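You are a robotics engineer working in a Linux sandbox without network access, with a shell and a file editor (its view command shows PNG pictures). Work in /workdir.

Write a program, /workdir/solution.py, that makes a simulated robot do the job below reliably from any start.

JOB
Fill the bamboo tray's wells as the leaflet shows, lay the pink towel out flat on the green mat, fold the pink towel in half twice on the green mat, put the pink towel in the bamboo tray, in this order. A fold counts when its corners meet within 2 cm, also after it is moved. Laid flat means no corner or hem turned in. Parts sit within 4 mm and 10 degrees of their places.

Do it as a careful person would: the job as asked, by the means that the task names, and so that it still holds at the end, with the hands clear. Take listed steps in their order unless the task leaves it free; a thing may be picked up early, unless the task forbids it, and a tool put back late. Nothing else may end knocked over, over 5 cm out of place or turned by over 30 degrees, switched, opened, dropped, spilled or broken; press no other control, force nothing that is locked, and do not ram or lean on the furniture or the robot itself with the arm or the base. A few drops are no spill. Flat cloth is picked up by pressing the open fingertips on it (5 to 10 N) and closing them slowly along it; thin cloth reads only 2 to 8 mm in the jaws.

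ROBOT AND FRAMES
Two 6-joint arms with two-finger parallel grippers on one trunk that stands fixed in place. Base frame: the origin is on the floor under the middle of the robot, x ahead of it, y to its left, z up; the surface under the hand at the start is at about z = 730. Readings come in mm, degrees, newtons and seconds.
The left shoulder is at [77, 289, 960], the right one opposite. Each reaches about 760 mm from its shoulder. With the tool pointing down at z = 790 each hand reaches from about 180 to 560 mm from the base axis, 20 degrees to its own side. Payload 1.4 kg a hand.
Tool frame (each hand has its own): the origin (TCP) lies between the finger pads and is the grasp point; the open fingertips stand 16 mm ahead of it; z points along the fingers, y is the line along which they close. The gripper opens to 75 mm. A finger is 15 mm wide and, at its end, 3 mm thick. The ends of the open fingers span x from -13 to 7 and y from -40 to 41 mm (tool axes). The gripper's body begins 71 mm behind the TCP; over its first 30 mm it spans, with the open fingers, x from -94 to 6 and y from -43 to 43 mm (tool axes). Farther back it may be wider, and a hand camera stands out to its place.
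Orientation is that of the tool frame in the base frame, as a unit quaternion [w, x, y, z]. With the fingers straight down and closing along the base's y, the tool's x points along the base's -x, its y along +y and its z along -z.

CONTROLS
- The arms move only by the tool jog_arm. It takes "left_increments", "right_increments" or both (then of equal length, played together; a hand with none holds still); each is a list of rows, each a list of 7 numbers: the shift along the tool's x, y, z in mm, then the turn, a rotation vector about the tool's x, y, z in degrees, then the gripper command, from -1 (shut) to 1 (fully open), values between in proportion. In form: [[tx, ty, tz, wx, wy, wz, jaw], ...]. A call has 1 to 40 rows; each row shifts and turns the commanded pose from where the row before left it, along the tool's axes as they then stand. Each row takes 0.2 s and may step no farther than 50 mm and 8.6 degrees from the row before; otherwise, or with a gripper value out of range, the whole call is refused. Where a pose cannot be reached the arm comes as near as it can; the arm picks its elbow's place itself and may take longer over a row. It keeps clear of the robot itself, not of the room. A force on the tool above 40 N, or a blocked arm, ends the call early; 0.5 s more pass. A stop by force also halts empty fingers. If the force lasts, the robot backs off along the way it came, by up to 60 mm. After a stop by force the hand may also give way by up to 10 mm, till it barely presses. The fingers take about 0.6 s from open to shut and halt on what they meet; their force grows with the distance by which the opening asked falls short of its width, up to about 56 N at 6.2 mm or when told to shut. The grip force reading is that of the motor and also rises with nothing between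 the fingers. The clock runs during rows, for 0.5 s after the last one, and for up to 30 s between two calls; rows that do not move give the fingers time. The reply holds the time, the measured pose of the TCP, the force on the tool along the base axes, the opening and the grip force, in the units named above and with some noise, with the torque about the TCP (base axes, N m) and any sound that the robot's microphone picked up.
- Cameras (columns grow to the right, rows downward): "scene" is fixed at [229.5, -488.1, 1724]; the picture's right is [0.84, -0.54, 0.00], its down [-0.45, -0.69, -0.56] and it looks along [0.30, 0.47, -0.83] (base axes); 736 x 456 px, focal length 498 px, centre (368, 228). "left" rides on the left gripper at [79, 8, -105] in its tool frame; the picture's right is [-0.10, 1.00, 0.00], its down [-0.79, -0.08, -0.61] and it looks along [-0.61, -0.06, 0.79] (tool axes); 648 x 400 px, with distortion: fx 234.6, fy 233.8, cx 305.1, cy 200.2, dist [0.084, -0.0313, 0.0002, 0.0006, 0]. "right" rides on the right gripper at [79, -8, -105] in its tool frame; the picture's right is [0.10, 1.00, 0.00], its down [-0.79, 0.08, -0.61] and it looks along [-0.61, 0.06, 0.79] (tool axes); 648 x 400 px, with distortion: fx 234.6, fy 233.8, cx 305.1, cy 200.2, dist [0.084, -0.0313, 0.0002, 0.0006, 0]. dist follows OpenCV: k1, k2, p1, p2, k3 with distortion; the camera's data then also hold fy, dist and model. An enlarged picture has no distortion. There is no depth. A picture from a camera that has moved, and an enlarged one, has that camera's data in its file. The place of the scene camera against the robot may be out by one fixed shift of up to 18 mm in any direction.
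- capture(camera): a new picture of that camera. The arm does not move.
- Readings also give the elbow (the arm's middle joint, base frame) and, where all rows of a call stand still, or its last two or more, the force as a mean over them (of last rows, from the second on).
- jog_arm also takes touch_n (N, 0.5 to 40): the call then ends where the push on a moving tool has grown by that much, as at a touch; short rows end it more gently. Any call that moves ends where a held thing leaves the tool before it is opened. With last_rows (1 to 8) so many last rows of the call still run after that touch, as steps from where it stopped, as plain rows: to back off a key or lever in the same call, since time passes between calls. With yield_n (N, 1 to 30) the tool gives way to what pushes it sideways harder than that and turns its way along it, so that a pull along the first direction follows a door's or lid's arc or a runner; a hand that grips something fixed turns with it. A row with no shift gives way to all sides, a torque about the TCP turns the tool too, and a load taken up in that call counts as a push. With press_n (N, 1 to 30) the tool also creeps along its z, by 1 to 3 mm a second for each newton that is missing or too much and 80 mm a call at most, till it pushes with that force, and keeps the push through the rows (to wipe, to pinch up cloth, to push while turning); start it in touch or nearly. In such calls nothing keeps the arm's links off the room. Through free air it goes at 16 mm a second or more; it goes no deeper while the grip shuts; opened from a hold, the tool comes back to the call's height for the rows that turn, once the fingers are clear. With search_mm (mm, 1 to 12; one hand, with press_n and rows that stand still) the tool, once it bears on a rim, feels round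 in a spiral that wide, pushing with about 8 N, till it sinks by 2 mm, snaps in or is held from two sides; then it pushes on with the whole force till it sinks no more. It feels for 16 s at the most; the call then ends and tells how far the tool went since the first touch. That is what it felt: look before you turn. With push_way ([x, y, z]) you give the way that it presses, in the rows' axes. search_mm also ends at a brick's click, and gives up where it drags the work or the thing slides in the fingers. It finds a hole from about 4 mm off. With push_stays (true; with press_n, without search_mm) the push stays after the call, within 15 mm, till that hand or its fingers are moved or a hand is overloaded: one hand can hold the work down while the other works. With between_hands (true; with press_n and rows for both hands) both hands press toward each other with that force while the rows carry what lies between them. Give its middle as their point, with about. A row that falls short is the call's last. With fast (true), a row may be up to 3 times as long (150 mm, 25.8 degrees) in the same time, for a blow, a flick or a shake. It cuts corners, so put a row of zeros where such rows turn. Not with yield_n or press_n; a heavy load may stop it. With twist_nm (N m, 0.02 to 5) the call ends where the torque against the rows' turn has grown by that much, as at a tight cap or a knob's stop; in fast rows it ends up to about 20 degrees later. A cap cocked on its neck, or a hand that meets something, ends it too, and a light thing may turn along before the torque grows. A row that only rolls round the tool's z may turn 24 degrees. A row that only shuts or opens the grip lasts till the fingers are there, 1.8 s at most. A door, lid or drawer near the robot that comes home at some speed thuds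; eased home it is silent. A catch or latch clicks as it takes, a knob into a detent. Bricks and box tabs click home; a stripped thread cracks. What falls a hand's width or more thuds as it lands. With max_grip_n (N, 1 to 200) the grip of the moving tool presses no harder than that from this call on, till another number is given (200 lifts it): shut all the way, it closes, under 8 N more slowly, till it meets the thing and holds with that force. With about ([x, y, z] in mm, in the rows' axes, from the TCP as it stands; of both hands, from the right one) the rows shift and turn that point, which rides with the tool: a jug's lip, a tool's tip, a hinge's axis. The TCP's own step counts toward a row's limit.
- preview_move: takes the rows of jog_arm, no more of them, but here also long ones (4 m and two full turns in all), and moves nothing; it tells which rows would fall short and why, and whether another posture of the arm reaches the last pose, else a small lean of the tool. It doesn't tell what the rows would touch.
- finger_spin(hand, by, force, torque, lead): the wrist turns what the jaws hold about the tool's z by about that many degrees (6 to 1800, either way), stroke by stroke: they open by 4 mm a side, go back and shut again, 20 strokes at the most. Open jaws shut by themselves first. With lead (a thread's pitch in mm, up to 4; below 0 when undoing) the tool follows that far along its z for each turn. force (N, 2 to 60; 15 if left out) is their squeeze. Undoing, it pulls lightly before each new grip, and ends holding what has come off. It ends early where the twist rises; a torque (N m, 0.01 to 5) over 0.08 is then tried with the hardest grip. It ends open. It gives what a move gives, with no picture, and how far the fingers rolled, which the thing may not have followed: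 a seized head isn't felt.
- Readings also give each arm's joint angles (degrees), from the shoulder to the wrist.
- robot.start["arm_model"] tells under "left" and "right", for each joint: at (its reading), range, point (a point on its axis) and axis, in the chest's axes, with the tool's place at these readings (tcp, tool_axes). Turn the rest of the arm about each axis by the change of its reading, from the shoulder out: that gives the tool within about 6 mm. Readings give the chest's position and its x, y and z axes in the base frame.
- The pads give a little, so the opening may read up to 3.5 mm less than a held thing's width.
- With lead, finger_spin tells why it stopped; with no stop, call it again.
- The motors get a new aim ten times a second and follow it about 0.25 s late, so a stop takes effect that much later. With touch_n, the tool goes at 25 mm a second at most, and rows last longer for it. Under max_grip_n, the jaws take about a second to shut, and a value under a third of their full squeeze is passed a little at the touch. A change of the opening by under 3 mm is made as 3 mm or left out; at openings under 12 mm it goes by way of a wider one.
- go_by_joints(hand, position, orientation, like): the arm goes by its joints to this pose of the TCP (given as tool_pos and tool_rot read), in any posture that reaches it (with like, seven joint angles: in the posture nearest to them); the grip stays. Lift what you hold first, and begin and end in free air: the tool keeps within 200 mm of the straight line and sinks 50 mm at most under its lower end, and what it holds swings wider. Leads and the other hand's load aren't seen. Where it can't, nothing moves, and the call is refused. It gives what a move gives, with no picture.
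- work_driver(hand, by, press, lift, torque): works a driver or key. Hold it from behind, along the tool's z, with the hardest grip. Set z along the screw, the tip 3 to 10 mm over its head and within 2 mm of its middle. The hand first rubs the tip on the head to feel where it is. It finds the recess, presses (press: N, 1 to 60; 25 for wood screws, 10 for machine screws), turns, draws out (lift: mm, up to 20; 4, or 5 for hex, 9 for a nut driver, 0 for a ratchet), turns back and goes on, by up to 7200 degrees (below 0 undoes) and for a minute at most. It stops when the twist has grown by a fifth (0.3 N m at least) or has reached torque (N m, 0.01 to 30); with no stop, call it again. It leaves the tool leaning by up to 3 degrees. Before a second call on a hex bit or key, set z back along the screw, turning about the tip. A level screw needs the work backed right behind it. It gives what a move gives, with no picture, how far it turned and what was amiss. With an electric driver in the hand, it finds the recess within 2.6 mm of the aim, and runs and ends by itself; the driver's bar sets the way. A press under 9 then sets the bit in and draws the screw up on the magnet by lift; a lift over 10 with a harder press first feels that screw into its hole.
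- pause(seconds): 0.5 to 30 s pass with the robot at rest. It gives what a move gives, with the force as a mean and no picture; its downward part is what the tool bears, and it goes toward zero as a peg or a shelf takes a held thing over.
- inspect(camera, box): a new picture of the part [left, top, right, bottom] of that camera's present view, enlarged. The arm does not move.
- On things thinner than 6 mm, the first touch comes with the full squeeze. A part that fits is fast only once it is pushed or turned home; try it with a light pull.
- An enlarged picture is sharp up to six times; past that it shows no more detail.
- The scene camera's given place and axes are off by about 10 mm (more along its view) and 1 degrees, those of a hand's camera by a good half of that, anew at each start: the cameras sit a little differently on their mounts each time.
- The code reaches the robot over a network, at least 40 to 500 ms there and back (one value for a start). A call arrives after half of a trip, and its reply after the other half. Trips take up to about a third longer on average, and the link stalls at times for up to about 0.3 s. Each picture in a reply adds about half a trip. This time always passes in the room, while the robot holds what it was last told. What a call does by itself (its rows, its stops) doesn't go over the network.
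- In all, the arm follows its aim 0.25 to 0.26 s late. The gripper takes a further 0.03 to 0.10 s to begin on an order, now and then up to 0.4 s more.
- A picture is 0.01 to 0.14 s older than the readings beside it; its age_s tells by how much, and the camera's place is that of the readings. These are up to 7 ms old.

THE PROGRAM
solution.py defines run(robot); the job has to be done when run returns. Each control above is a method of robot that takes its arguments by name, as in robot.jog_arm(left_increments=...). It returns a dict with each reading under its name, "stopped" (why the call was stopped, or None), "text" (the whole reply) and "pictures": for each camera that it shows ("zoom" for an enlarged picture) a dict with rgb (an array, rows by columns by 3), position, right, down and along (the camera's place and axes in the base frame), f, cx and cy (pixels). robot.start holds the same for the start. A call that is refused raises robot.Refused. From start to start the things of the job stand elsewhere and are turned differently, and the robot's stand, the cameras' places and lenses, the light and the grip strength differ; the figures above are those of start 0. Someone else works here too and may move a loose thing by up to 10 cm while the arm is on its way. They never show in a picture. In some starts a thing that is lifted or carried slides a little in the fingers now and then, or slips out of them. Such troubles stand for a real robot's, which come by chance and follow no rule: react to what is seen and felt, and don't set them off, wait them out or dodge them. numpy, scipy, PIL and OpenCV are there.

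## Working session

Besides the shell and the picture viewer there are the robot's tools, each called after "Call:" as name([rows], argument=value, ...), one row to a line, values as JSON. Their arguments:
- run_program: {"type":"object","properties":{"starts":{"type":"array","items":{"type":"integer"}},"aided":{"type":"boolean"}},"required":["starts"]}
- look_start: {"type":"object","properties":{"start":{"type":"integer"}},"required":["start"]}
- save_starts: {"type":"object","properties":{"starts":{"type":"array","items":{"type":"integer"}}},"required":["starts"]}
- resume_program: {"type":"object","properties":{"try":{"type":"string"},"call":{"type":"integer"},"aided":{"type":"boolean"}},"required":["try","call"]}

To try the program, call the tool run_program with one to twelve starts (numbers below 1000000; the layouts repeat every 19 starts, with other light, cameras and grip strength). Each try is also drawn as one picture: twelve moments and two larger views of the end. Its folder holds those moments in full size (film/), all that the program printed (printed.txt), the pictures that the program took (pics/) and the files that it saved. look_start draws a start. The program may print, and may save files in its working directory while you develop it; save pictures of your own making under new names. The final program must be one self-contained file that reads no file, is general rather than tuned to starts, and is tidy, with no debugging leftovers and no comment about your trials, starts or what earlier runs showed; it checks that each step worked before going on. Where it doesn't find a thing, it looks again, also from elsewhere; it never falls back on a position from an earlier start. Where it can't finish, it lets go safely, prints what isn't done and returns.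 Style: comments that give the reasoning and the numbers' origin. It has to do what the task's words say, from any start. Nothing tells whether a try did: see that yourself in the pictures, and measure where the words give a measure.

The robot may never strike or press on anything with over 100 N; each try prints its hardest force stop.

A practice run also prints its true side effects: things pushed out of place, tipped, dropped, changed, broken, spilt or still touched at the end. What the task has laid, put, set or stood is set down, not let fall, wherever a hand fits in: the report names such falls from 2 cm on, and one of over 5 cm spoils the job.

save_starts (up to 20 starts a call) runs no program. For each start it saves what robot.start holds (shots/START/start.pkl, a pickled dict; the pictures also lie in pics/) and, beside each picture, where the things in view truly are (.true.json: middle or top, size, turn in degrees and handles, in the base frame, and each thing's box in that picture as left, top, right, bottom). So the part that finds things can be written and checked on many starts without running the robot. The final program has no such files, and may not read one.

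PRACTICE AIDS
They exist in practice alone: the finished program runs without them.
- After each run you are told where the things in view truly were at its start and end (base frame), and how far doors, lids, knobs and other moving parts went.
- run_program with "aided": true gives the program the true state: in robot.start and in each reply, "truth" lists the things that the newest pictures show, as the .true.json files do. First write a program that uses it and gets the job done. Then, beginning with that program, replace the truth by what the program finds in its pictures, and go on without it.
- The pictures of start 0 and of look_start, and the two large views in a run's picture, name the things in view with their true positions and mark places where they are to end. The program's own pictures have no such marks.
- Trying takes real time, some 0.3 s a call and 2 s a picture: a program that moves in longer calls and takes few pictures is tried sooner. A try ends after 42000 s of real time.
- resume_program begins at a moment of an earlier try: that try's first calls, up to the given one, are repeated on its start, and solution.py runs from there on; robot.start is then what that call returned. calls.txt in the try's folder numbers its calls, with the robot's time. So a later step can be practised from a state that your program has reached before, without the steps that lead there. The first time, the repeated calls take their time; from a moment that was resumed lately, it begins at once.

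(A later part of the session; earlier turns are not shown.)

Call:
run_program(starts=[161,162,163,164,165,166,167,168,169,170,175,179], aided=true)

```text
start 161: the program ran to its end; ended at 1704 s after 847 calls; force stops 0; side effects: none; picture: runs/110_start161/film.png
truly, at the start (base frame, mm): base coat bottle middle [435.0, -355.0, 772.0], turned -90.0 degrees; colour coat bottle middle [370.0, -305.0, 772.0], turned -90.0 degrees; gloss coat bottle middle [305.0, -255.0, 772.0], turned -90.0 degrees; nail oil bottle middle [440.0, -255.0, 772.0], turned -90.0 degrees; sanding block middle [300.0, -353.0, 772.0], turned -90.0 degrees; pink towel middle [430.0, 200.0, 755.0], its own corners [[479.0, 296.0, 733.0], [383.0, 202.0, 733.0], [327.0, 128.0, 733.0], [563.0, 257.0, 733.0]], 27% lying open; green mat top [510.0, 15.0, 730.0], turned 90.0 degrees; bamboo tray top [374.0, -305.0, 735.0], turned -90.0 degrees; bamboo tray middle [400.0, -305.0, 743.0], turned -90.0 degrees
truly, at the end (base frame, mm): base coat bottle middle [537.0, -228.0, 775.0], turned -90.0 degrees; colour coat bottle middle [537.0, -268.0, 775.0], turned -90.0 degrees; gloss coat bottle middle [537.0, -307.0, 775.0], turned -90.0 degrees; nail oil bottle middle [537.0, -346.0, 775.0], turned -90.0 degrees; sanding block middle [537.0, -385.0, 775.0], turned -90.0 degrees; pink towel middle [359.0, 245.0, 742.0], its own corners [[302.0, 348.0, 733.0], [333.0, 243.0, 758.0], [289.0, 347.0, 748.0], [296.0, 347.0, 741.0]], 27% lying open; green mat top [510.0, 15.0, 730.0], turned 90.0 degrees; bamboo tray top [374.0, -305.0, 735.0], turned -90.0 degrees; bamboo tray middle [400.0, -305.0, 743.0], turned -90.0 degrees; swatch stick middle [474.0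, -518.0, 748.0], turned 89.0 degrees; swatch stick middle [508.0, -518.0, 748.0], turned 90.0 degrees; swatch stick middle [542.0, -518.0, 748.0], turned 91.0 degrees; stick rest middle [560.0, -520.0, 737.0], turned -90.0 degrees; swatch stick middle [579.0, -518.0, 748.0], turned 89.0 degrees; swatch stick middle [613.0, -518.0, 748.0], turned 90.0 degrees
EXC SystemError('enough')

start 162: the program ran to its end; ended at 1887 s after 895 calls; force stops 0; side effects: none; picture: runs/110_start162/film.png
truly, at the start (base frame, mm): base coat bottle middle [385.0, -305.0, 772.0], turned -90.0 degrees; colour coat bottle middle [320.0, -255.0, 772.0], turned -90.0 degrees; gloss coat bottle middle [255.0, -205.0, 772.0], turned -90.0 degrees; nail oil bottle middle [390.0, -205.0, 772.0], turned -90.0 degrees; sanding block middle [250.0, -303.0, 772.0], turned -90.0 degrees; pink towel middle [464.0, 267.0, 753.0], its own corners [[515.0, 359.0, 733.0], [412.0, 275.0, 733.0], [356.0, 193.0, 733.0], [628.0, 304.0, 733.0]], 31% lying open; green mat top [460.0, 65.0, 730.0], turned 90.0 degrees; bamboo tray top [323.0, -255.0, 735.0], turned -90.0 degrees; bamboo tray middle [350.0, -255.0, 743.0], turned -90.0 degrees; leaflet middle [680.0, 59.0, 863.0], turned -105.0 degrees; swatch stick middle [424.0, -468.0, 748.0], turned 89.0 degrees; swatch stick middle [458.0, -468.0, 748.0], turned 90.0 degrees; swatch stick middle [491.0, -468.0, 748.0], turned 91.0 degrees; swatch stick middle [529.0, -468.0, 748.0], turned 89.0 degrees
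truly, at the end (base frame, mm): base coat bottle middle [485.0, -176.0, 775.0], turned -90.0 degrees; colour coat bottle middle [486.0, -218.0, 775.0], turned -88.0 degrees; gloss coat bottle middle [486.0, -258.0, 775.0], turned -90.0 degrees; nail oil bottle middle [486.0, -297.0, 775.0], turned -90.0 degrees; sanding block middle [486.0, -335.0, 775.0], turned -90.0 degrees; pink towel middle [413.0, 118.0, 742.0], its own corners [[388.0, 11.0, 752.0], [375.0, 11.0, 733.0], [378.0, 5.0, 739.0], [374.0, 1.0, 748.0]], 26% lying open; green mat top [460.0, 65.0, 730.0], turned 90.0 degrees; bamboo tray top [324.0, -255.0, 735.0], turned -90.0 degrees; swatch stick middle [424.0, -468.0, 748.0], turned 89.0 degrees; bamboo tray middle [350.0, -255.0, 743.0], turned -90.0 degrees; swatch stick middle [458.0, -468.0, 748.0], turned 90.0 degrees; swatch stick middle [491.0, -468.0, 748.0], turned 91.0 degrees; stick rest middle [510.0, -470.0, 737.0], turned -90.0 degrees; swatch stick middle [529.0, -468.0, 748.0], turned 89.0 degrees; swatch stick middle [563.0, -468.0, 748.0], turned 90.0 degrees; swatch stick middle [596.0, -468.0, 748.0], turned 91.0 degrees
DONE at move 17 gate 13.7 true 18.4
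Not done: the towel is not folded and in the tray (the towel does not come to lie as it should).

start 163: the program ran to its end; ended at 2191 s after 1000 calls; force stops 0; side effects: none; picture: runs/110_start163/film.png
truly, at the start (base frame, mm): base coat bottle middle [435.0, -255.0, 772.0], turned -90.0 degrees; colour coat bottle middle [370.0, -205.0, 772.0], turned -90.0 degrees; gloss coat bottle middle [305.0, -155.0, 772.0], turned -90.0 degrees; nail oil bottle middle [440.0, -155.0, 772.0], turned -90.0 degrees; sanding block middle [300.0, -253.0, 772.0], turned -90.0 degrees; pink towel middle [481.0, 291.0, 751.0], its own corners [[549.0, 379.0, 733.0], [456.0, 306.0, 733.0], [372.0, 226.0, 734.0], [632.0, 309.0, 739.0]], 30% lying open; green mat top [510.0, 115.0, 730.0], turned 90.0 degrees; bamboo tray top [374.0, -205.0, 735.0], turned -90.0 degrees; bamboo tray middle [400.0, -205.0, 743.0], turned -90.0 degrees; swatch stick middle [474.0, -418.0, 748.0], turned 89.0 degrees; swatch stick middle [508.0, -418.0, 748.0], turned 90.0 degrees; swatch stick middle [542.0, -418.0, 748.0], turned 91.0 degrees; leaflet middle [750.0, -32.0, 863.0], turned -89.0 degrees
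truly, at the end (base frame, mm): base coat bottle middle [537.0, -127.0, 775.0], turned -90.0 degrees; colour coat bottle middle [536.0, -168.0, 775.0], turned -90.0 degrees; gloss coat bottle middle [537.0, -207.0, 775.0], turned -90.0 degrees; nail oil bottle middle [537.0, -247.0, 775.0], turned -89.0 degrees; sanding block middle [536.0, -284.0, 775.0], turned -90.0 degrees; pink towel middle [411.0, 147.0, 733.0], its own corners [[551.0, 349.0, 734.0], [551.0, -55.0, 733.0], [292.0, -35.0, 739.0], [281.0, 356.0, 734.0]], 98% lying open; green mat top [510.0, 115.0, 730.0], turned 90.0 degrees; bamboo tray top [374.0, -205.0, 735.0], turned -90.0 degrees; swatch stick middle [474.0, -418.0, 748.0], turned 89.0 degrees; swatch stick middle [508.0, -418.0, 748.0], turned 90.0 degrees; bamboo tray middle [400.0, -205.0, 743.0], turned -90.0 degrees; swatch stick middle [542.0, -418.0, 748.0], turned 91.0 degrees; stick rest middle [560.0, -420.0, 737.0], turned -90.0 degrees; swatch stick middle [579.0, -418.0, 748.0], turned 89.0 degrees; swatch stick middle [613.0, -418.0, 748.0], turned 90.0 degrees; fan stand middle [525.0, -635.0, 762.0], turned -90.0 degrees
DONE at move 7 gate 11.5 true 13.0
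Not done: the towel is not folded and in the tray (the towel does not come to lie as it should).

start 164: the program ran to its end; ended at 1808 s after 950 calls; force stops 0; side effects: none; picture: runs/110_start164/film.png
truly, at the start (base frame, mm): base coat bottle middle [448.0, -383.0, 772.0], turned -88.0 degrees; colour coat bottle middle [381.0, -336.0, 772.0], turned -88.0 degrees; gloss coat bottle middle [314.0, -289.0, 772.0], turned -88.0 degrees; nail oil bottle middle [449.0, -283.0, 772.0], turned -88.0 degrees; sanding block middle [313.0, -387.0, 772.0], turned -88.0 degrees; pink towel middle [432.0, 149.0, 752.0], its own corners [[501.0, 236.0, 733.0], [386.0, 165.0, 733.0], [324.0, 108.0, 734.0], [585.0, 154.0, 733.0]], 28% lying open; green mat top [510.0, -35.0, 730.0], turned 90.0 degrees; bamboo tray top [385.0, -336.0, 735.0], turned -88.0 degrees; bamboo tray middle [411.0, -335.0, 743.0], turned -88.0 degrees; swatch stick middle [474.0, -568.0, 748.0], turned 89.0 degrees; leaflet middle [742.0, -97.0, 863.0], turned -78.0 degrees; swatch stick middle [508.0, -568.0, 748.0], turned 90.0 degrees
truly, at the end (base frame, mm): base coat bottle middle [545.0, -252.0, 775.0], turned -88.0 degrees; colour coat bottle middle [546.0, -291.0, 775.0], turned -88.0 degrees; gloss coat bottle middle [548.0, -331.0, 775.0], turned -88.0 degrees; nail oil bottle middle [550.0, -372.0, 775.0], turned -88.0 degrees; sanding block middle [551.0, -409.0, 775.0], turned -88.0 degrees; pink towel middle [280.0, 118.0, 739.0], its own corners [[308.0, -84.0, 734.0], [366.0, 192.0, 733.0], [318.0, 285.0, 733.0], [378.0, 67.0, 744.0]], 51% lying open; green mat top [510.0, -35.0, 730.0], turned 90.0 degrees; bamboo tray top [385.0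, -336.0, 735.0], turned -88.0 degrees; bamboo tray middle [411.0, -335.0, 743.0], turned -88.0 degrees; swatch stick middle [474.0, -568.0, 748.0], turned 89.0 degrees; swatch stick middle [508.0, -568.0, 748.0], turned 90.0 degrees; swatch stick middle [541.0, -568.0, 748.0], turned 91.0 degrees; stick rest middle [560.0, -570.0, 737.0], turned -90.0 degrees; swatch stick middle [579.0, -568.0, 748.0], turned 89.0 degrees
DONE at move 19 gate 15.3 true 17.0
Not done: the towel is not folded and in the tray (the towel does not come to lie as it should).

start 165: the program ran to its end; ended at 1477 s after 726 calls; force stops 0; side effects: none; picture: runs/110_start165/film.png
truly, at the start (base frame, mm): base coat bottle middle [385.0, -305.0, 772.0], turned -90.0 degrees; colour coat bottle middle [320.0, -255.0, 772.0], turned -90.0 degrees; gloss coat bottle middle [255.0, -205.0, 772.0], turned -90.0 degrees; nail oil bottle middle [390.0, -205.0, 772.0], turned -90.0 degrees; sanding block middle [250.0, -303.0, 772.0], turned -90.0 degrees; pink towel middle [364.0, 247.0, 754.0], its own corners [[390.0, 349.0, 733.0], [308.0, 241.0, 733.0], [270.0, 169.0, 733.0], [502.0, 301.0, 733.0]], 26% lying open; green mat top [460.0, 65.0, 730.0], turned 90.0 degrees; bamboo tray top [323.0, -255.0, 735.0], turned -90.0 degrees; bamboo tray middle [350.0, -255.0, 743.0], turned -90.0 degrees; swatch stick middle [424.0, -468.0, 748.0], turned 89.0 degrees; swatch stick middle [458.0, -468.0, 748.0], turned 90.0 degrees; swatch stick middle [491.0, -468.0, 748.0], turned 91.0 degrees; leaflet middle [680.0, -93.0, 863.0], turned -82.0 degrees; swatch stick middle [529.0, -468.0, 748.0], turned 89.0 degrees; stick rest middle [510.0, -470.0, 737.0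], turned -90.0 degrees; swatch stick middle [563.0, -468.0, 748.0], turned 90.0 degrees
truly, at the end (base frame, mm): base coat bottle middle [486.0, -176.0, 775.0], turned -92.0 degrees; colour coat bottle middle [485.0, -217.0, 775.0], turned -89.0 degrees; gloss coat bottle middle [485.0, -257.0, 775.0], turned -92.0 degrees; nail oil bottle middle [487.0, -297.0, 775.0], turned -90.0 degrees; sanding block middle [485.0, -335.0, 775.0], turned -90.0 degrees; pink towel middle [325.0, -254.0, 748.0], its own corners [[430.0, -192.0, 740.0], [430.0, -183.0, 748.0], [416.0, -188.0, 756.0], [420.0, -202.0, 738.0]], 26% lying open; green mat top [460.0, 65.0, 730.0], turned 90.0 degrees; bamboo tray top [324.0, -255.0, 735.0], turned -90.0 degrees; swatch stick middle [424.0, -468.0, 748.0], turned 89.0 degrees; bamboo tray middle [350.0, -255.0, 743.0], turned -90.0 degrees; swatch stick middle [458.0, -468.0, 748.0], turned 90.0 degrees; swatch stick middle [491.0, -468.0, 748.0], turned 91.0 degrees; stick rest middle [510.0, -470.0, 737.0], turned -90.0 degrees; swatch stick middle [529.0, -468.0, 748.0], turned 89.0 degrees; swatch stick middle [563.0, -468.0, 748.0], turned 90.0 degrees; swatch stick middle [596.0, -468.0, 748.0], turned 91.0 degrees
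DONE at move 8 gate 9.3 true 13.9
DONE at move 15 gate 16.6 true 18.0
DONE at move 22 gate 14.1 true 21.5
The job is done.

start 166: the program ran to its end; ended at 1921 s after 905 calls; force stops 0; side effects: none; picture: runs/110_start166/film.png
truly, at the start (base frame, mm): base coat bottle middle [435.0, -205.0, 772.0], turned -90.0 degrees; colour coat bottle middle [370.0, -155.0, 772.0], turned -90.0 degrees; gloss coat bottle middle [305.0, -105.0, 772.0], turned -90.0 degrees; nail oil bottle middle [440.0, -105.0, 772.0], turned -90.0 degrees; sanding block middle [300.0, -203.0, 772.0], turned -90.0 degrees; pink towel middle [470.0, 363.0, 754.0], its own corners [[526.0, 454.0, 733.0], [417.0, 374.0, 733.0], [367.0, 295.0, 733.0], [621.0, 391.0, 733.0]], 28% lying open; green mat top [510.0, 165.0, 730.0], turned 90.0 degrees; bamboo tray top [374.0, -155.0, 735.0], turned -90.0 degrees; swatch stick middle [474.0, -368.0, 748.0], turned 89.0 degrees; swatch stick middle [508.0, -368.0, 748.0], turned 90.0 degrees; swatch stick middle [542.0, -368.0, 748.0], turned 91.0 degrees; stick rest middle [560.0, -370.0, 737.0], turned -90.0 degrees; swatch stick middle [579.0, -368.0, 748.0], turned 89.0 degrees; fan stand middle [525.0, -585.0, 762.0], turned -90.0 degrees; bamboo tray middle [400.0, -155.0, 743.0], turned -90.0 degrees; swatch stick middle [613.0, -368.0, 748.0], turned 90.0 degrees
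truly, at the end (base frame, mm): base coat bottle middle [537.0, -77.0, 775.0], turned -92.0 degrees; colour coat bottle middle [537.0, -118.0, 775.0], turned -90.0 degrees; gloss coat bottle middle [537.0, -157.0, 775.0], turned -87.0 degrees; nail oil bottle middle [537.0, -197.0, 775.0], turned -89.0 degrees; sanding block middle [536.0, -235.0, 775.0], turned -90.0 degrees; pink towel middle [328.0, 188.0, 749.0], its own corners [[302.0, 149.0, 740.0], [306.0, 146.0, 732.0], [271.0, 35.0, 758.0], [305.0, 363.0, 737.0]], 32% lying open; green mat top [510.0, 165.0, 730.0], turned 90.0 degrees; bamboo tray top [374.0, -155.0, 735.0], turned -90.0 degrees; swatch stick middle [474.0, -368.0, 748.0], turned 89.0 degrees; swatch stick middle [508.0, -368.0, 748.0], turned 90.0 degrees; swatch stick middle [542.0, -368.0, 748.0], turned 91.0 degrees; bamboo tray middle [400.0, -155.0, 743.0], turned -90.0 degrees; stick rest middle [560.0, -370.0, 737.0], turned -90.0 degrees; swatch stick middle [579.0, -368.0, 748.0], turned 89.0 degrees; fan stand middle [525.0, -585.0, 762.0], turned -90.0 degrees; swatch stick middle [613.0, -368.0, 748.0], turned 90.0 degrees
Not done: the towel is not folded and in the tray (the towel does not come to lie as it should).

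start 167: the program ran to its end; ended at 2245 s after 984 calls; force stops 0; side effects: none; picture: runs/110_start167/film.png
truly, at the start (base frame, mm): base coat bottle middle [435.0, -405.0, 772.0], turned -90.0 degrees; colour coat bottle middle [370.0, -355.0, 772.0], turned -90.0 degrees; gloss coat bottle middle [305.0, -305.0, 772.0], turned -90.0 degrees; nail oil bottle middle [440.0, -305.0, 772.0], turned -90.0 degrees; sanding block middle [300.0, -403.0, 772.0], turned -90.0 degrees; pink towel middle [484.0, 207.0, 755.0], its own corners [[554.0, 289.0, 733.0], [438.0, 221.0, 733.0], [368.0, 155.0, 733.0], [628.0, 228.0, 733.0]], 26% lying open; green mat top [510.0, -35.0, 730.0], turned 90.0 degrees; bamboo tray top [373.0, -355.0, 735.0], turned -90.0 degrees; swatch stick middle [474.0, -568.0, 748.0], turned 89.0 degrees; bamboo tray middle [400.0, -355.0, 743.0], turned -90.0 degrees; swatch stick middle [508.0, -568.0, 748.0], turned 90.0 degrees; swatch stick middle [541.0, -568.0, 748.0], turned 91.0 degrees; stick rest middle [560.0, -570.0, 737.0], turned -90.0 degrees; swatch stick middle [579.0, -568.0, 748.0], turned 89.0 degrees
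truly, at the end (base frame, mm): base coat bottle middle [537.0, -277.0, 775.0], turned -90.0 degrees; colour coat bottle middle [537.0, -316.0, 775.0], turned -90.0 degrees; gloss coat bottle middle [537.0, -357.0, 775.0], turned -90.0 degrees; nail oil bottle middle [537.0, -396.0, 775.0], turned -90.0 degrees; sanding block middle [536.0, -435.0, 775.0], turned -90.0 degrees; pink towel middle [344.0, 242.0, 742.0], its own corners [[286.0, 336.0, 755.0], [294.0, 345.0, 733.0], [283.0, 346.0, 737.0], [282.0, 351.0, 747.0]], 27% lying open; green mat top [510.0, -35.0, 730.0], turned 90.0 degrees; bamboo tray top [374.0, -355.0, 735.0], turned -90.0 degrees; bamboo tray middle [400.0, -355.0, 743.0], turned -90.0 degrees; swatch stick middle [474.0, -568.0, 748.0], turned 89.0 degrees; swatch stick middle [508.0, -568.0, 748.0], turned 90.0 degrees; swatch stick middle [541.0, -568.0, 748.0], turned 91.0 degrees; stick rest middle [560.0, -570.0, 737.0], turned -90.0 degrees; swatch stick middle [579.0, -568.0, 748.0], turned 89.0 degrees
DONE at move 15 gate 14.8 true 16.3
Not done: the towel is not folded and in the tray (the towel does not come to lie as it should).

start 168: the program ran to its end; ended at 1828 s after 881 calls; force stops 0; side effects: none; picture: runs/110_start168/film.png
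truly, at the start (base frame, mm): base coat bottle middle [435.0, -255.0, 772.0], turned -90.0 degrees; colour coat bottle middle [370.0, -205.0, 772.0], turned -90.0 degrees; gloss coat bottle middle [305.0, -155.0, 772.0], turned -90.0 degrees; nail oil bottle middle [440.0, -155.0, 772.0], turned -90.0 degrees; sanding block middle [300.0, -253.0, 772.0], turned -90.0 degrees; pink towel middle [381.0, 297.0, 754.0], its own corners [[428.0, 390.0, 733.0], [327.0, 299.0, 733.0], [277.0, 234.0, 733.0], [517.0, 355.0, 736.0]], 26% lying open; green mat top [510.0, 115.0, 730.0], turned 90.0 degrees; bamboo tray top [373.0, -205.0, 735.0], turned -90.0 degrees; bamboo tray middle [400.0, -205.0, 743.0], turned -90.0 degrees; swatch stick middle [474.0, -418.0, 748.0], turned 89.0 degrees; swatch stick middle [508.0, -418.0, 748.0], turned 90.0 degrees; swatch stick middle [541.0, -418.0, 748.0], turned 91.0 degrees
truly, at the end (base frame, mm): base coat bottle middle [537.0, -127.0, 775.0], turned -91.0 degrees; colour coat bottle middle [537.0, -167.0, 775.0], turned -90.0 degrees; gloss coat bottle middle [537.0, -208.0, 775.0], turned -90.0 degrees; nail oil bottle middle [537.0, -248.0, 775.0], turned -90.0 degrees; sanding block middle [536.0, -286.0, 775.0], turned -90.0 degrees; pink towel middle [355.0, 231.0, 742.0], its own corners [[298.0, 335.0, 733.0], [298.0, 323.0, 752.0], [297.0, 343.0, 748.0], [297.0, 335.0, 739.0]], 26% lying open; green mat top [510.0, 115.0, 730.0], turned 90.0 degrees; bamboo tray top [374.0, -205.0, 735.0], turned -90.0 degrees; swatch stick middle [474.0, -418.0, 748.0], turned 89.0 degrees; swatch stick middle [508.0, -418.0, 748.0], turned 90.0 degrees; bamboo tray middle [400.0, -205.0, 743.0], turned -90.0 degrees; swatch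 stick middle [541.0, -418.0, 748.0], turned 91.0 degrees; leaflet middle [719.0, 132.0, 863.0], turned -87.0 degrees; stick rest middle [560.0, -420.0, 737.0], turned -90.0 degrees; swatch stick middle [579.0, -418.0, 748.0], turned 89.0 degrees; swatch stick middle [613.0, -418.0, 748.0], turned 90.0 degrees
DONE at move 7 gate 10.0 true 14.3
EXC SystemError('enough')

start 169: the program ran to its end; ended at 1809 s after 891 calls; force stops 0; side effects: none; picture: runs/110_start169/film.png
truly, at the start (base frame, mm): base coat bottle middle [485.0, -355.0, 772.0], turned -90.0 degrees; colour coat bottle middle [420.0, -305.0, 772.0], turned -90.0 degrees; gloss coat bottle middle [355.0, -255.0, 772.0], turned -90.0 degrees; nail oil bottle middle [490.0, -255.0, 772.0], turned -90.0 degrees; sanding block middle [350.0, -353.0, 772.0], turned -90.0 degrees; pink towel middle [507.0, 227.0, 752.0], its own corners [[587.0, 304.0, 733.0], [468.0, 242.0, 732.0], [396.0, 168.0, 733.0], [655.0, 241.0, 733.0]], 28% lying open; green mat top [560.0, 15.0, 730.0], turned 90.0 degrees; bamboo tray top [423.0, -305.0, 735.0], turned -90.0 degrees; swatch stick middle [524.0, -518.0, 748.0], turned 89.0 degrees; bamboo tray middle [450.0, -305.0, 743.0], turned -90.0 degrees; swatch stick middle [558.0, -518.0, 748.0], turned 90.0 degrees; swatch stick middle [591.0, -518.0, 748.0], turned 91.0 degrees
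truly, at the end (base frame, mm): base coat bottle middle [585.0, -228.0, 775.0], turned -90.0 degrees; colour coat bottle middle [587.0, -268.0, 775.0], turned -90.0 degrees; gloss coat bottle middle [585.0, -307.0, 775.0], turned -90.0 degrees; nail oil bottle middle [587.0, -347.0, 775.0], turned -90.0 degrees; sanding block middle [585.0, -385.0, 775.0], turned -90.0 degrees; pink towel middle [377.0, 236.0, 742.0], its own corners [[316.0, 337.0, 733.0], [320.0, 331.0, 751.0], [321.0, 347.0, 748.0], [317.0, 338.0, 741.0]], 27% lying open; green mat top [560.0, 15.0, 730.0], turned 90.0 degrees; bamboo tray top [423.0, -305.0, 735.0], turned -90.0 degrees; bamboo tray middle [450.0, -305.0, 743.0], turned -90.0 degrees; swatch stick middle [524.0, -518.0, 748.0], turned 89.0 degrees; swatch stick middle [558.0, -518.0, 748.0], turned 90.0 degrees; swatch stick middle [591.0, -518.0, 748.0], turned 91.0 degrees
DONE at move 7 gate 10.6 true 12.5
EXC SystemError('enough')

start 170: the program ran to its end; ended at 2124 s after 951 calls; force stops 0; side effects: none; picture: runs/110_start170/film.png
truly, at the start (base frame, mm): base coat bottle middle [385.0, -205.0, 772.0], turned -90.0 degrees; colour coat bottle middle [320.0, -155.0, 772.0], turned -90.0 degrees; gloss coat bottle middle [255.0, -105.0, 772.0], turned -90.0 degrees; nail oil bottle middle [390.0, -105.0, 772.0], turned -90.0 degrees; sanding block middle [250.0, -203.0, 772.0], turned -90.0 degrees; pink towel middle [319.0, 370.0, 753.0], its own corners [[370.0, 462.0, 733.0], [262.0, 378.0, 732.0], [214.0, 286.0, 733.0], [482.0, 399.0, 733.0]], 31% lying open; green mat top [460.0, 165.0, 730.0], turned 90.0 degrees; bamboo tray top [324.0, -155.0, 735.0], turned -90.0 degrees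; bamboo tray middle [350.0, -155.0, 743.0], turned -90.0 degrees; swatch stick middle [424.0, -368.0, 748.0], turned 89.0 degrees; leaflet middle [703.0, 114.0, 863.0], turned -105.0 degrees; swatch stick middle [458.0, -368.0, 748.0], turned 90.0 degrees; swatch stick middle [492.0, -368.0, 748.0], turned 91.0 degrees
truly, at the end (base frame, mm): base coat bottle middle [487.0, -77.0, 775.0], turned -90.0 degrees; colour coat bottle middle [485.0, -118.0, 775.0], turned -90.0 degrees; gloss coat bottle middle [487.0, -157.0, 775.0], turned -91.0 degrees; nail oil bottle middle [485.0, -198.0, 775.0], turned -90.0 degrees; sanding block middle [486.0, -236.0, 775.0], turned -90.0 degrees; pink towel middle [331.0, 295.0, 742.0], its own corners [[270.0, 395.0, 737.0], [266.0, 402.0, 743.0], [268.0, 387.0, 751.0], [279.0, 394.0, 733.0]], 27% lying open; green mat top [460.0, 165.0, 730.0], turned 90.0 degrees; bamboo tray top [324.0, -155.0, 735.0], turned -90.0 degrees; swatch stick middle [424.0, -368.0, 748.0], turned 89.0 degrees; swatch stick middle [458.0, -368.0, 748.0], turned 90.0 degrees; swatch stick middle [492.0, -368.0, 748.0], turned 91.0 degrees; stick rest middle [510.0, -370.0, 737.0], turned -90.0 degrees; swatch stick middle [529.0, -368.0, 748.0], turned 89.0 degrees; bamboo tray middle [350.0, -155.0, 743.0], turned -90.0 degrees; fan stand middle [475.0, -585.0, 762.0], turned -90.0 degrees; swatch stick middle [563.0, -368.0, 748.0], turned 90.0 degrees
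DONE at move 11 gate 15.9 true 15.2
Not done: the towel is not folded and in the tray (the towel does not come to lie as it should).

start 175: the program ran to its end; ended at 1610 s after 825 calls; force stops 0; side effects: none; picture: runs/110_start175/film.png
truly, at the start (base frame, mm): base coat bottle middle [378.0, -283.0, 772.0], turned -175.0 degrees; colour coat bottle middle [422.0, -214.0, 772.0], turned -175.0 degrees; gloss coat bottle middle [466.0, -145.0, 772.0], turned -175.0 degrees; nail oil bottle middle [478.0, -279.0, 772.0], turned -175.0 degrees; sanding block middle [368.0, -149.0, 772.0], turned -175.0 degrees; pink towel middle [493.0, 240.0, 751.0], its own corners [[572.0, 317.0, 733.0], [453.0, 256.0, 732.0], [382.0, 179.0, 733.0], [642.0, 247.0, 733.0]], 29% lying open; green mat top [510.0, 15.0, 730.0], turned 90.0 degrees; bamboo tray top [423.0, -218.0, 735.0], turned -175.0 degrees; bamboo tray middle [425.0, -244.0, 743.0], turned -175.0 degrees; swatch stick middle [474.0, -518.0, 748.0], turned 89.0 degrees; swatch stick middle [508.0, -518.0, 748.0], turned 90.0 degrees; swatch stick middle [541.0, -518.0, 748.0], turned 91.0 degrees; leaflet middle [724.0, 47.0, 863.0], turned -103.0 degrees; swatch stick middle [579.0, -518.0, 748.0], turned 89.0 degrees
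truly, at the end (base frame, mm): base coat bottle middle [514.0, -373.0, 775.0], turned -175.0 degrees; colour coat bottle middle [475.0, -377.0, 775.0], turned -176.0 degrees; gloss coat bottle middle [435.0, -380.0, 775.0], turned -175.0 degrees; nail oil bottle middle [396.0, -383.0, 775.0], turned -176.0 degrees; sanding block middle [358.0, -386.0, 775.0], turned -175.0 degrees; pink towel middle [422.0, -224.0, 747.0], its own corners [[487.0, -319.0, 738.0], [496.0, -310.0, 759.0], [501.0, -323.0, 747.0], [497.0, -318.0, 742.0]], 26% lying open; green mat top [510.0, 15.0, 730.0], turned 90.0 degrees; bamboo tray top [423.0, -218.0, 735.0], turned -175.0 degrees; bamboo tray middle [425.0, -244.0, 743.0], turned -175.0 degrees; swatch stick middle [474.0, -518.0, 748.0], turned 89.0 degrees; swatch stick middle [508.0, -518.0, 748.0], turned 90.0 degrees; swatch stick middle [541.0, -518.0, 748.0], turned 91.0 degrees; stick rest middle [560.0, -520.0, 737.0], turned -90.0 degrees; swatch stick middle [579.0, -518.0, 748.0], turned 89.0 degrees; swatch stick middle [613.0, -518.0, 748.0], turned 90.0 degrees
A move was broken off (the way is out of the right arm's reach); the next look shows what has come of it.
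DONE at move 25 gate 14.7 true 14.6
The job is done.

start 179: the program ran to its end; ended at 2221 s after 953 calls; force stops 0; side effects: none; picture: runs/110_start179/film.png
truly, at the start (base frame, mm): base coat bottle middle [435.0, -128.0, 772.0], turned 161.0 degrees; colour coat bottle middle [504.0, -83.0, 772.0], turned 161.0 degrees; gloss coat bottle middle [572.0, -37.0, 772.0], turned 161.0 degrees; nail oil bottle middle [528.0, -165.0, 772.0], turned 161.0 degrees; sanding block middle [481.0, -1.0, 772.0], turned 161.0 degrees; pink towel middle [535.0, 327.0, 752.0], its own corners [[610.0, 407.0, 733.0], [486.0, 353.0, 734.0], [418.0, 314.0, 733.0], [691.0, 312.0, 734.0]], 29% lying open; green mat top [560.0, 115.0, 730.0], turned 90.0 degrees; bamboo tray top [503.0, -86.0, 735.0], turned 161.0 degrees; swatch stick middle [524.0, -418.0, 748.0], turned 89.0 degrees; swatch stick middle [558.0, -418.0, 748.0], turned 90.0 degrees; swatch stick middle [591.0, -418.0, 748.0], turned 91.0 degrees; stick rest middle [610.0, -420.0, 737.0], turned -90.0 degrees; swatch stick middle [629.0, -418.0, 748.0], turned 89.0 degrees; bamboo tray middle [494.0, -111.0, 743.0], turned 161.0 degrees; fan stand middle [575.0, -635.0, 762.0], turned -90.0 degrees
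truly, at the end (base frame, mm): base coat bottle middle [523.0, -266.0, 775.0], turned 161.0 degrees; colour coat bottle middle [485.0, -253.0, 775.0], turned 161.0 degrees; gloss coat bottle middle [447.0, -240.0, 775.0], turned 160.0 degrees; nail oil bottle middle [410.0, -226.0, 775.0], turned 161.0 degrees; sanding block middle [374.0, -214.0, 775.0], turned 161.0 degrees; pink towel middle [511.0, -90.0, 748.0], its own corners [[529.0, -211.0, 741.0], [535.0, -209.0, 749.0], [534.0, -204.0, 755.0], [532.0, -199.0, 738.0]], 26% lying open; green mat top [560.0, 115.0, 730.0], turned 90.0 degrees; bamboo tray top [502.0, -86.0, 735.0], turned 161.0 degrees; swatch stick middle [524.0, -418.0, 748.0], turned 89.0 degrees; swatch stick middle [558.0, -418.0, 748.0], turned 90.0 degrees; swatch stick middle [591.0, -418.0, 748.0], turned 91.0 degrees; bamboo tray middle [494.0, -111.0, 743.0], turned 161.0 degrees; stick rest middle [610.0, -420.0, 737.0], turned -90.0 degrees; swatch stick middle [629.0, -418.0, 748.0], turned 89.0 degrees
DONE at move 28 gate 8.7 true 12.4
The job is done.
```

```bash
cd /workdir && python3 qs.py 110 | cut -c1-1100
```

```text
0_161 30 T 55 58 O 115* |F 6,-7 5,-3 s5.7 s1.1 d6 e1p0 |U 5,-6 0,-11 -9,-11 m15 g17.0 |B 4,-7 -2,-13 -15,-14 m21 |T 10,0 3,-5 -9,-2 m19 g20.5 ||undo1.2 29 ||undo5.1 34 T 35 H 35 H 56 H 45 I 58 I(27,100) 50 I(100,100) 43 H 61 O 77 I 113* |F 2,-5 0,-4 s2.0 s0.6 d18 e0p0 |U 0,-4 5,0 -12,6 m18 g19.9 ||undo3.2 50 I 115* |F -1,-6 1,-2 s1.5 s1.7 d18 e1p0 |U -1,-6 -1,-13 -105,31 m113 g0.5 g1.3 g0.8 g1.3
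0_162 35 T 63 O 115* |F 3,-6 5,0 s3.2 s1.2 d7 e0p1 |U 3,-5 5,-9 -3,-7 m10 g10.0 |B 4,-5 5,-9 -5,-9 m11 |T -13,3 7,-4 2,-2 m21 g4.9 g5.3 g6.6 g5.4 ||undo3.3 50 I 73 O 113 I 111 O 114* |F 1,-8 2,-2 s1.7 s1.0 d17 e1p1 |U 1,-8 19,-7 7,-9 m20 g12.2 |B 0,-8 16,-11 -3,-11 m19 |T -8,-12 9,-16 -6,-14 m18 g13.7 [DONE] ||undo4.3 54 I 113 O 113* |F -1,-5 4,-2 s1.1 s0.6 d15 e0p1 |U -1,-4 18,-2 5,-3 m19 ||undo3.3 48 O 65 I 111 O 115* |F 1,-6 2,0 s2.2 s1.3 d13 e1p0 |U 2,-6 9,-5 -7,-6 m16 g15.6
0_163 35 T 67 O 116* |F 5,-5 8,-6 s9.7 s1.1 d9 e1p0 |U 4,-4 3,2 -7,2 m13 g14.3 |B 3,-5 1,0 -10,-1 m14 |T 11,-2 13,-1 3,3 m13 g11.5 [DONE] ||undo3.6 48 I(27,50) 66 O 115* |F 3,-7 5,-5 s7.6 s0.9 d6 e0p1 |U 2,-6 3,-5 -13,-3 m16 g16.1 |B 3,-7 3,-5 -15,-7 m17 |T 6,-8 6,-10 -13,-10 m19 g19.3 ||undo3.2 38 I(27,50) 73 O 114* |F 3,-6 -1,-4 s0.4 s1.0 d16 e1p1 |U -1,-4 15,1 -5,7 m21 ||undo3.2 60 H 53 53 O 71 O(100,100) 64 H 58 Oslip 59 H 52 O 113 O
0_164 31 T 58 O 113 O 114* |F 4,-4 -7,6 s9.3 s1.0 BACK3.8 d15 e1p1 |U -8,-7 10,1 -22,-6 m33 T 29 H 49 I 59 O 56 I 56 H 49 O 63 I 111* |F 10,-16 7,-9 s18.2 s0.9 d7 e1p1 |U 7,-9 8,-12 2,1 m14 g14.9 |B 7,-10 7,-14 -5,-2 m16 |T 10,-9 8,-15 1,-2 m17 g15.3 [DONE] ||undo3.0 48 I 58 Oslip 45 H 48 I 45 Oslip 33 T 22 H 41 H 63
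0_165 31 T 58 O(27,50) 105 O 114* |F 2,-7 3,-6 s0.9 s1.2 d6 e1p1 |U 1,-6 4,-7 -3,-4 m8 g9.0 |B 1,-7 3,-9 -7,-8 m10 |T 2,-5 7,-12 -3,-8 m14 g9.3 [DONE] ||undo3.5 52 I 55 O 113* |F 6,-1 4,-6 s0.8 s2.5 d5 e1p1 |U 4,-5 1,-5 -5,-2 m9 g11.5 |B 3,-6 -1,-5 -10,-6 m13 |T 8,0 3,-6 -9,-6 m18 g16.6 [DONE] ||undo3.4 50 I 70 O 115* |F 4,-10 4,-6 s2.1 s1.0 d9 e1p0 |U 3,-10 1,-10 -9,-8 m12 g14.3 |B 2,-10 -1,-12 -17,-10 m19 |T 10,-10 10,-19 -4,-14 m21 g14.1 [DONE]
0_166 32 T 61 O 114* |F 5,-3 7,-2 s6.9 s0.5 d1 e0p0 |U 5,-3 2,-2 -5,0 m10 g11.5 |B 4,-4 0,-4 -10,-3 m14 |T 10,-4 13,-3 9,0 m13 g5.0 g5.9 g4.4 g5.6 ||undo4.5 46 H 38 O 49 H 37 T 40 H 40 H 40 H 49 50 50 H 63 O 70 72 75 H 57 H 51 I 55 I(100,100) 51 H 56 H 49 Oslip 26 H
0_167 30 T 57 O 112 113 I 114* |F -1,-6 5,-5 s7.2 s0.2 BACK4.5 O 66 I 73 O 78 I 114* |F 0,-8 3,-5 s6.1 s1.1 d20 e0p0 |U 1,-8 1,-9 -12,-2 m15 g15.4 |B 1,-9 -2,-11 -19,-6 m20 |T 12,-8 12,-11 0,-3 m16 g14.8 [DONE] ||undo3.8 52 I 64 I(100,100) 56 I 69 H 36 O 55 O(100,100)slip 31 T 35 H 60 O 82 O(27,100) 77 I 114* |F 1,-11 4,-7 s8.4 s0.8 d22 e0p1 |U 1,-11 6,-12 -9,-8 m16
0_168 29 T 62 O 115* |F 7,-7 7,-6 s9.2 s1.1 d7 e1p1 |U 6,-5 4,-4 0,1 m8 g9.9 |B 5,-6 3,-5 -5,-2 m10 |T 11,-3 14,-3 9,3 m14 g7.8 g0.0 g8.0 g10.0 [DONE] ||undo4.3 41 I(27,100)slip 36 T 39 H 45 I 63 O(27,75)slip 46 H 41 I 37 I(100,100) 34 H 35 H 35 H 54 H 40 O 82 O(27,100) 82 I 114 O 114* |F 1,-1 6,-9 s10.3 s1.2 BACK4.6 d1 e0p0 |U 0,-1 8,-1 -12,0 m20
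0_169 33 T 67 O 116* |F 4,-4 11,3 s9.9 s1.2 d13 e1p0 |U 3,-5 2,-1 -10,-1 m14 g15.3 |B 3,-4 1,-3 -16,-4 m19 |T 11,-3 11,-6 1,-2 m13 g10.6 [DONE] fetch 47 H 47 47 47 H 46 O 78 I 84 I(27,100) 83 H 56 H 43 O 51 O(100,100) 37 T 39 H 40 O 52 O(100,100) 71 I 112 O 113* |F 0,1 4,-7 s5.2 s3.3 d9 e1p0 |U 1,1 10,5 -6,4 m16
0_170 35 T 67 O 115* |F 6,-4 13,-2 s13.1 s0.8 d7 e0p1 |U 7,-4 13,1 -1,2 m14 ||undo3.6 47 I 115* |F 2,-8 2,-1 s2.6 s1.1 d8 e0p1 |U 2,-8 6,-9 -8,-9 m14 g13.7 |B 2,-7 6,-11 -10,-10 m16 |T 9,-2 10,-8 -5,-8 m15 g15.9 [DONE] ||undo3.6 51 I(27,50) 62 Oslip 26 T 36 H 42 H 57 H 47 O 55 O(27,100) 53 H 57 O 68 O(100,100)slip 26 H 58 H 48 O 79 I 114* |F 0,-10 3,-4 s4.4 s0.8 d7 e1p0 |U 0,-9 7,-14 -8,-10 m15
0_175 33 T 60 O 110 O 115* |F 2,-7 6,4 s1.1 s0.9 d20 e0p1 |U -4,-6 3,2 -43,-15 m49 ||undo4.8 43 I 116* |F 7,-7 2,-9 s9.6 s2.5 d24 e1p1 |U -1,-10 8,6 -11,7 m20 g19.5 ||undo3.4 40 I 71 O 67 ! 67 H 55 I 67 I(100,100) 59 H 47 I 72 O 101 I 113* |F -1,-10 2,-8 s0.8 s0.5 d18 e1p0 |U -1,-10 5,-12 -5,-6 m13 g12.4 |B -1,-10 4,-13 -11,-10 m16 |T 0,-10 5,-14 -8,-10 m15 g14.7 [DONE]
0_179 34 T 66 O 115* |F 2,-10 2,-5 s0.5 s1.0 d15 e1p0 |U 1,-9 6,-7 -16,0 m23 g25.5 ||undo4.1 52 I 114* |F -8,18 2,-7 s20.3 s1.9 d16 e1p1 |U 2,-6 11,-2 -13,12 m28 ||undo3.7 52 I 106 I 111* |F -2,-8 1,-5 s0.8 s1.3 d14 e1p1 |U -1,-7 5,-6 -65,3 m70 g44.7 ||undo2.4 59 I 103 I 107 108 I 114 116* |F 4,-5 1,2 s1.2 s1.1 d6 e0p1 |U 1,2 6,1 -9,4 m15 ||undo3.7 52 I 116* |F 6,-7 6,-5 s8.1 s1.0 d6 e0p1 |U 6,-7 1,-9 -6,-5 m12 g13.4 |B 6,-8 -1,-12 -8,-9 m14 |T 12,-1 9,-6 4,-3 m12 g8.7 [DONE]
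```

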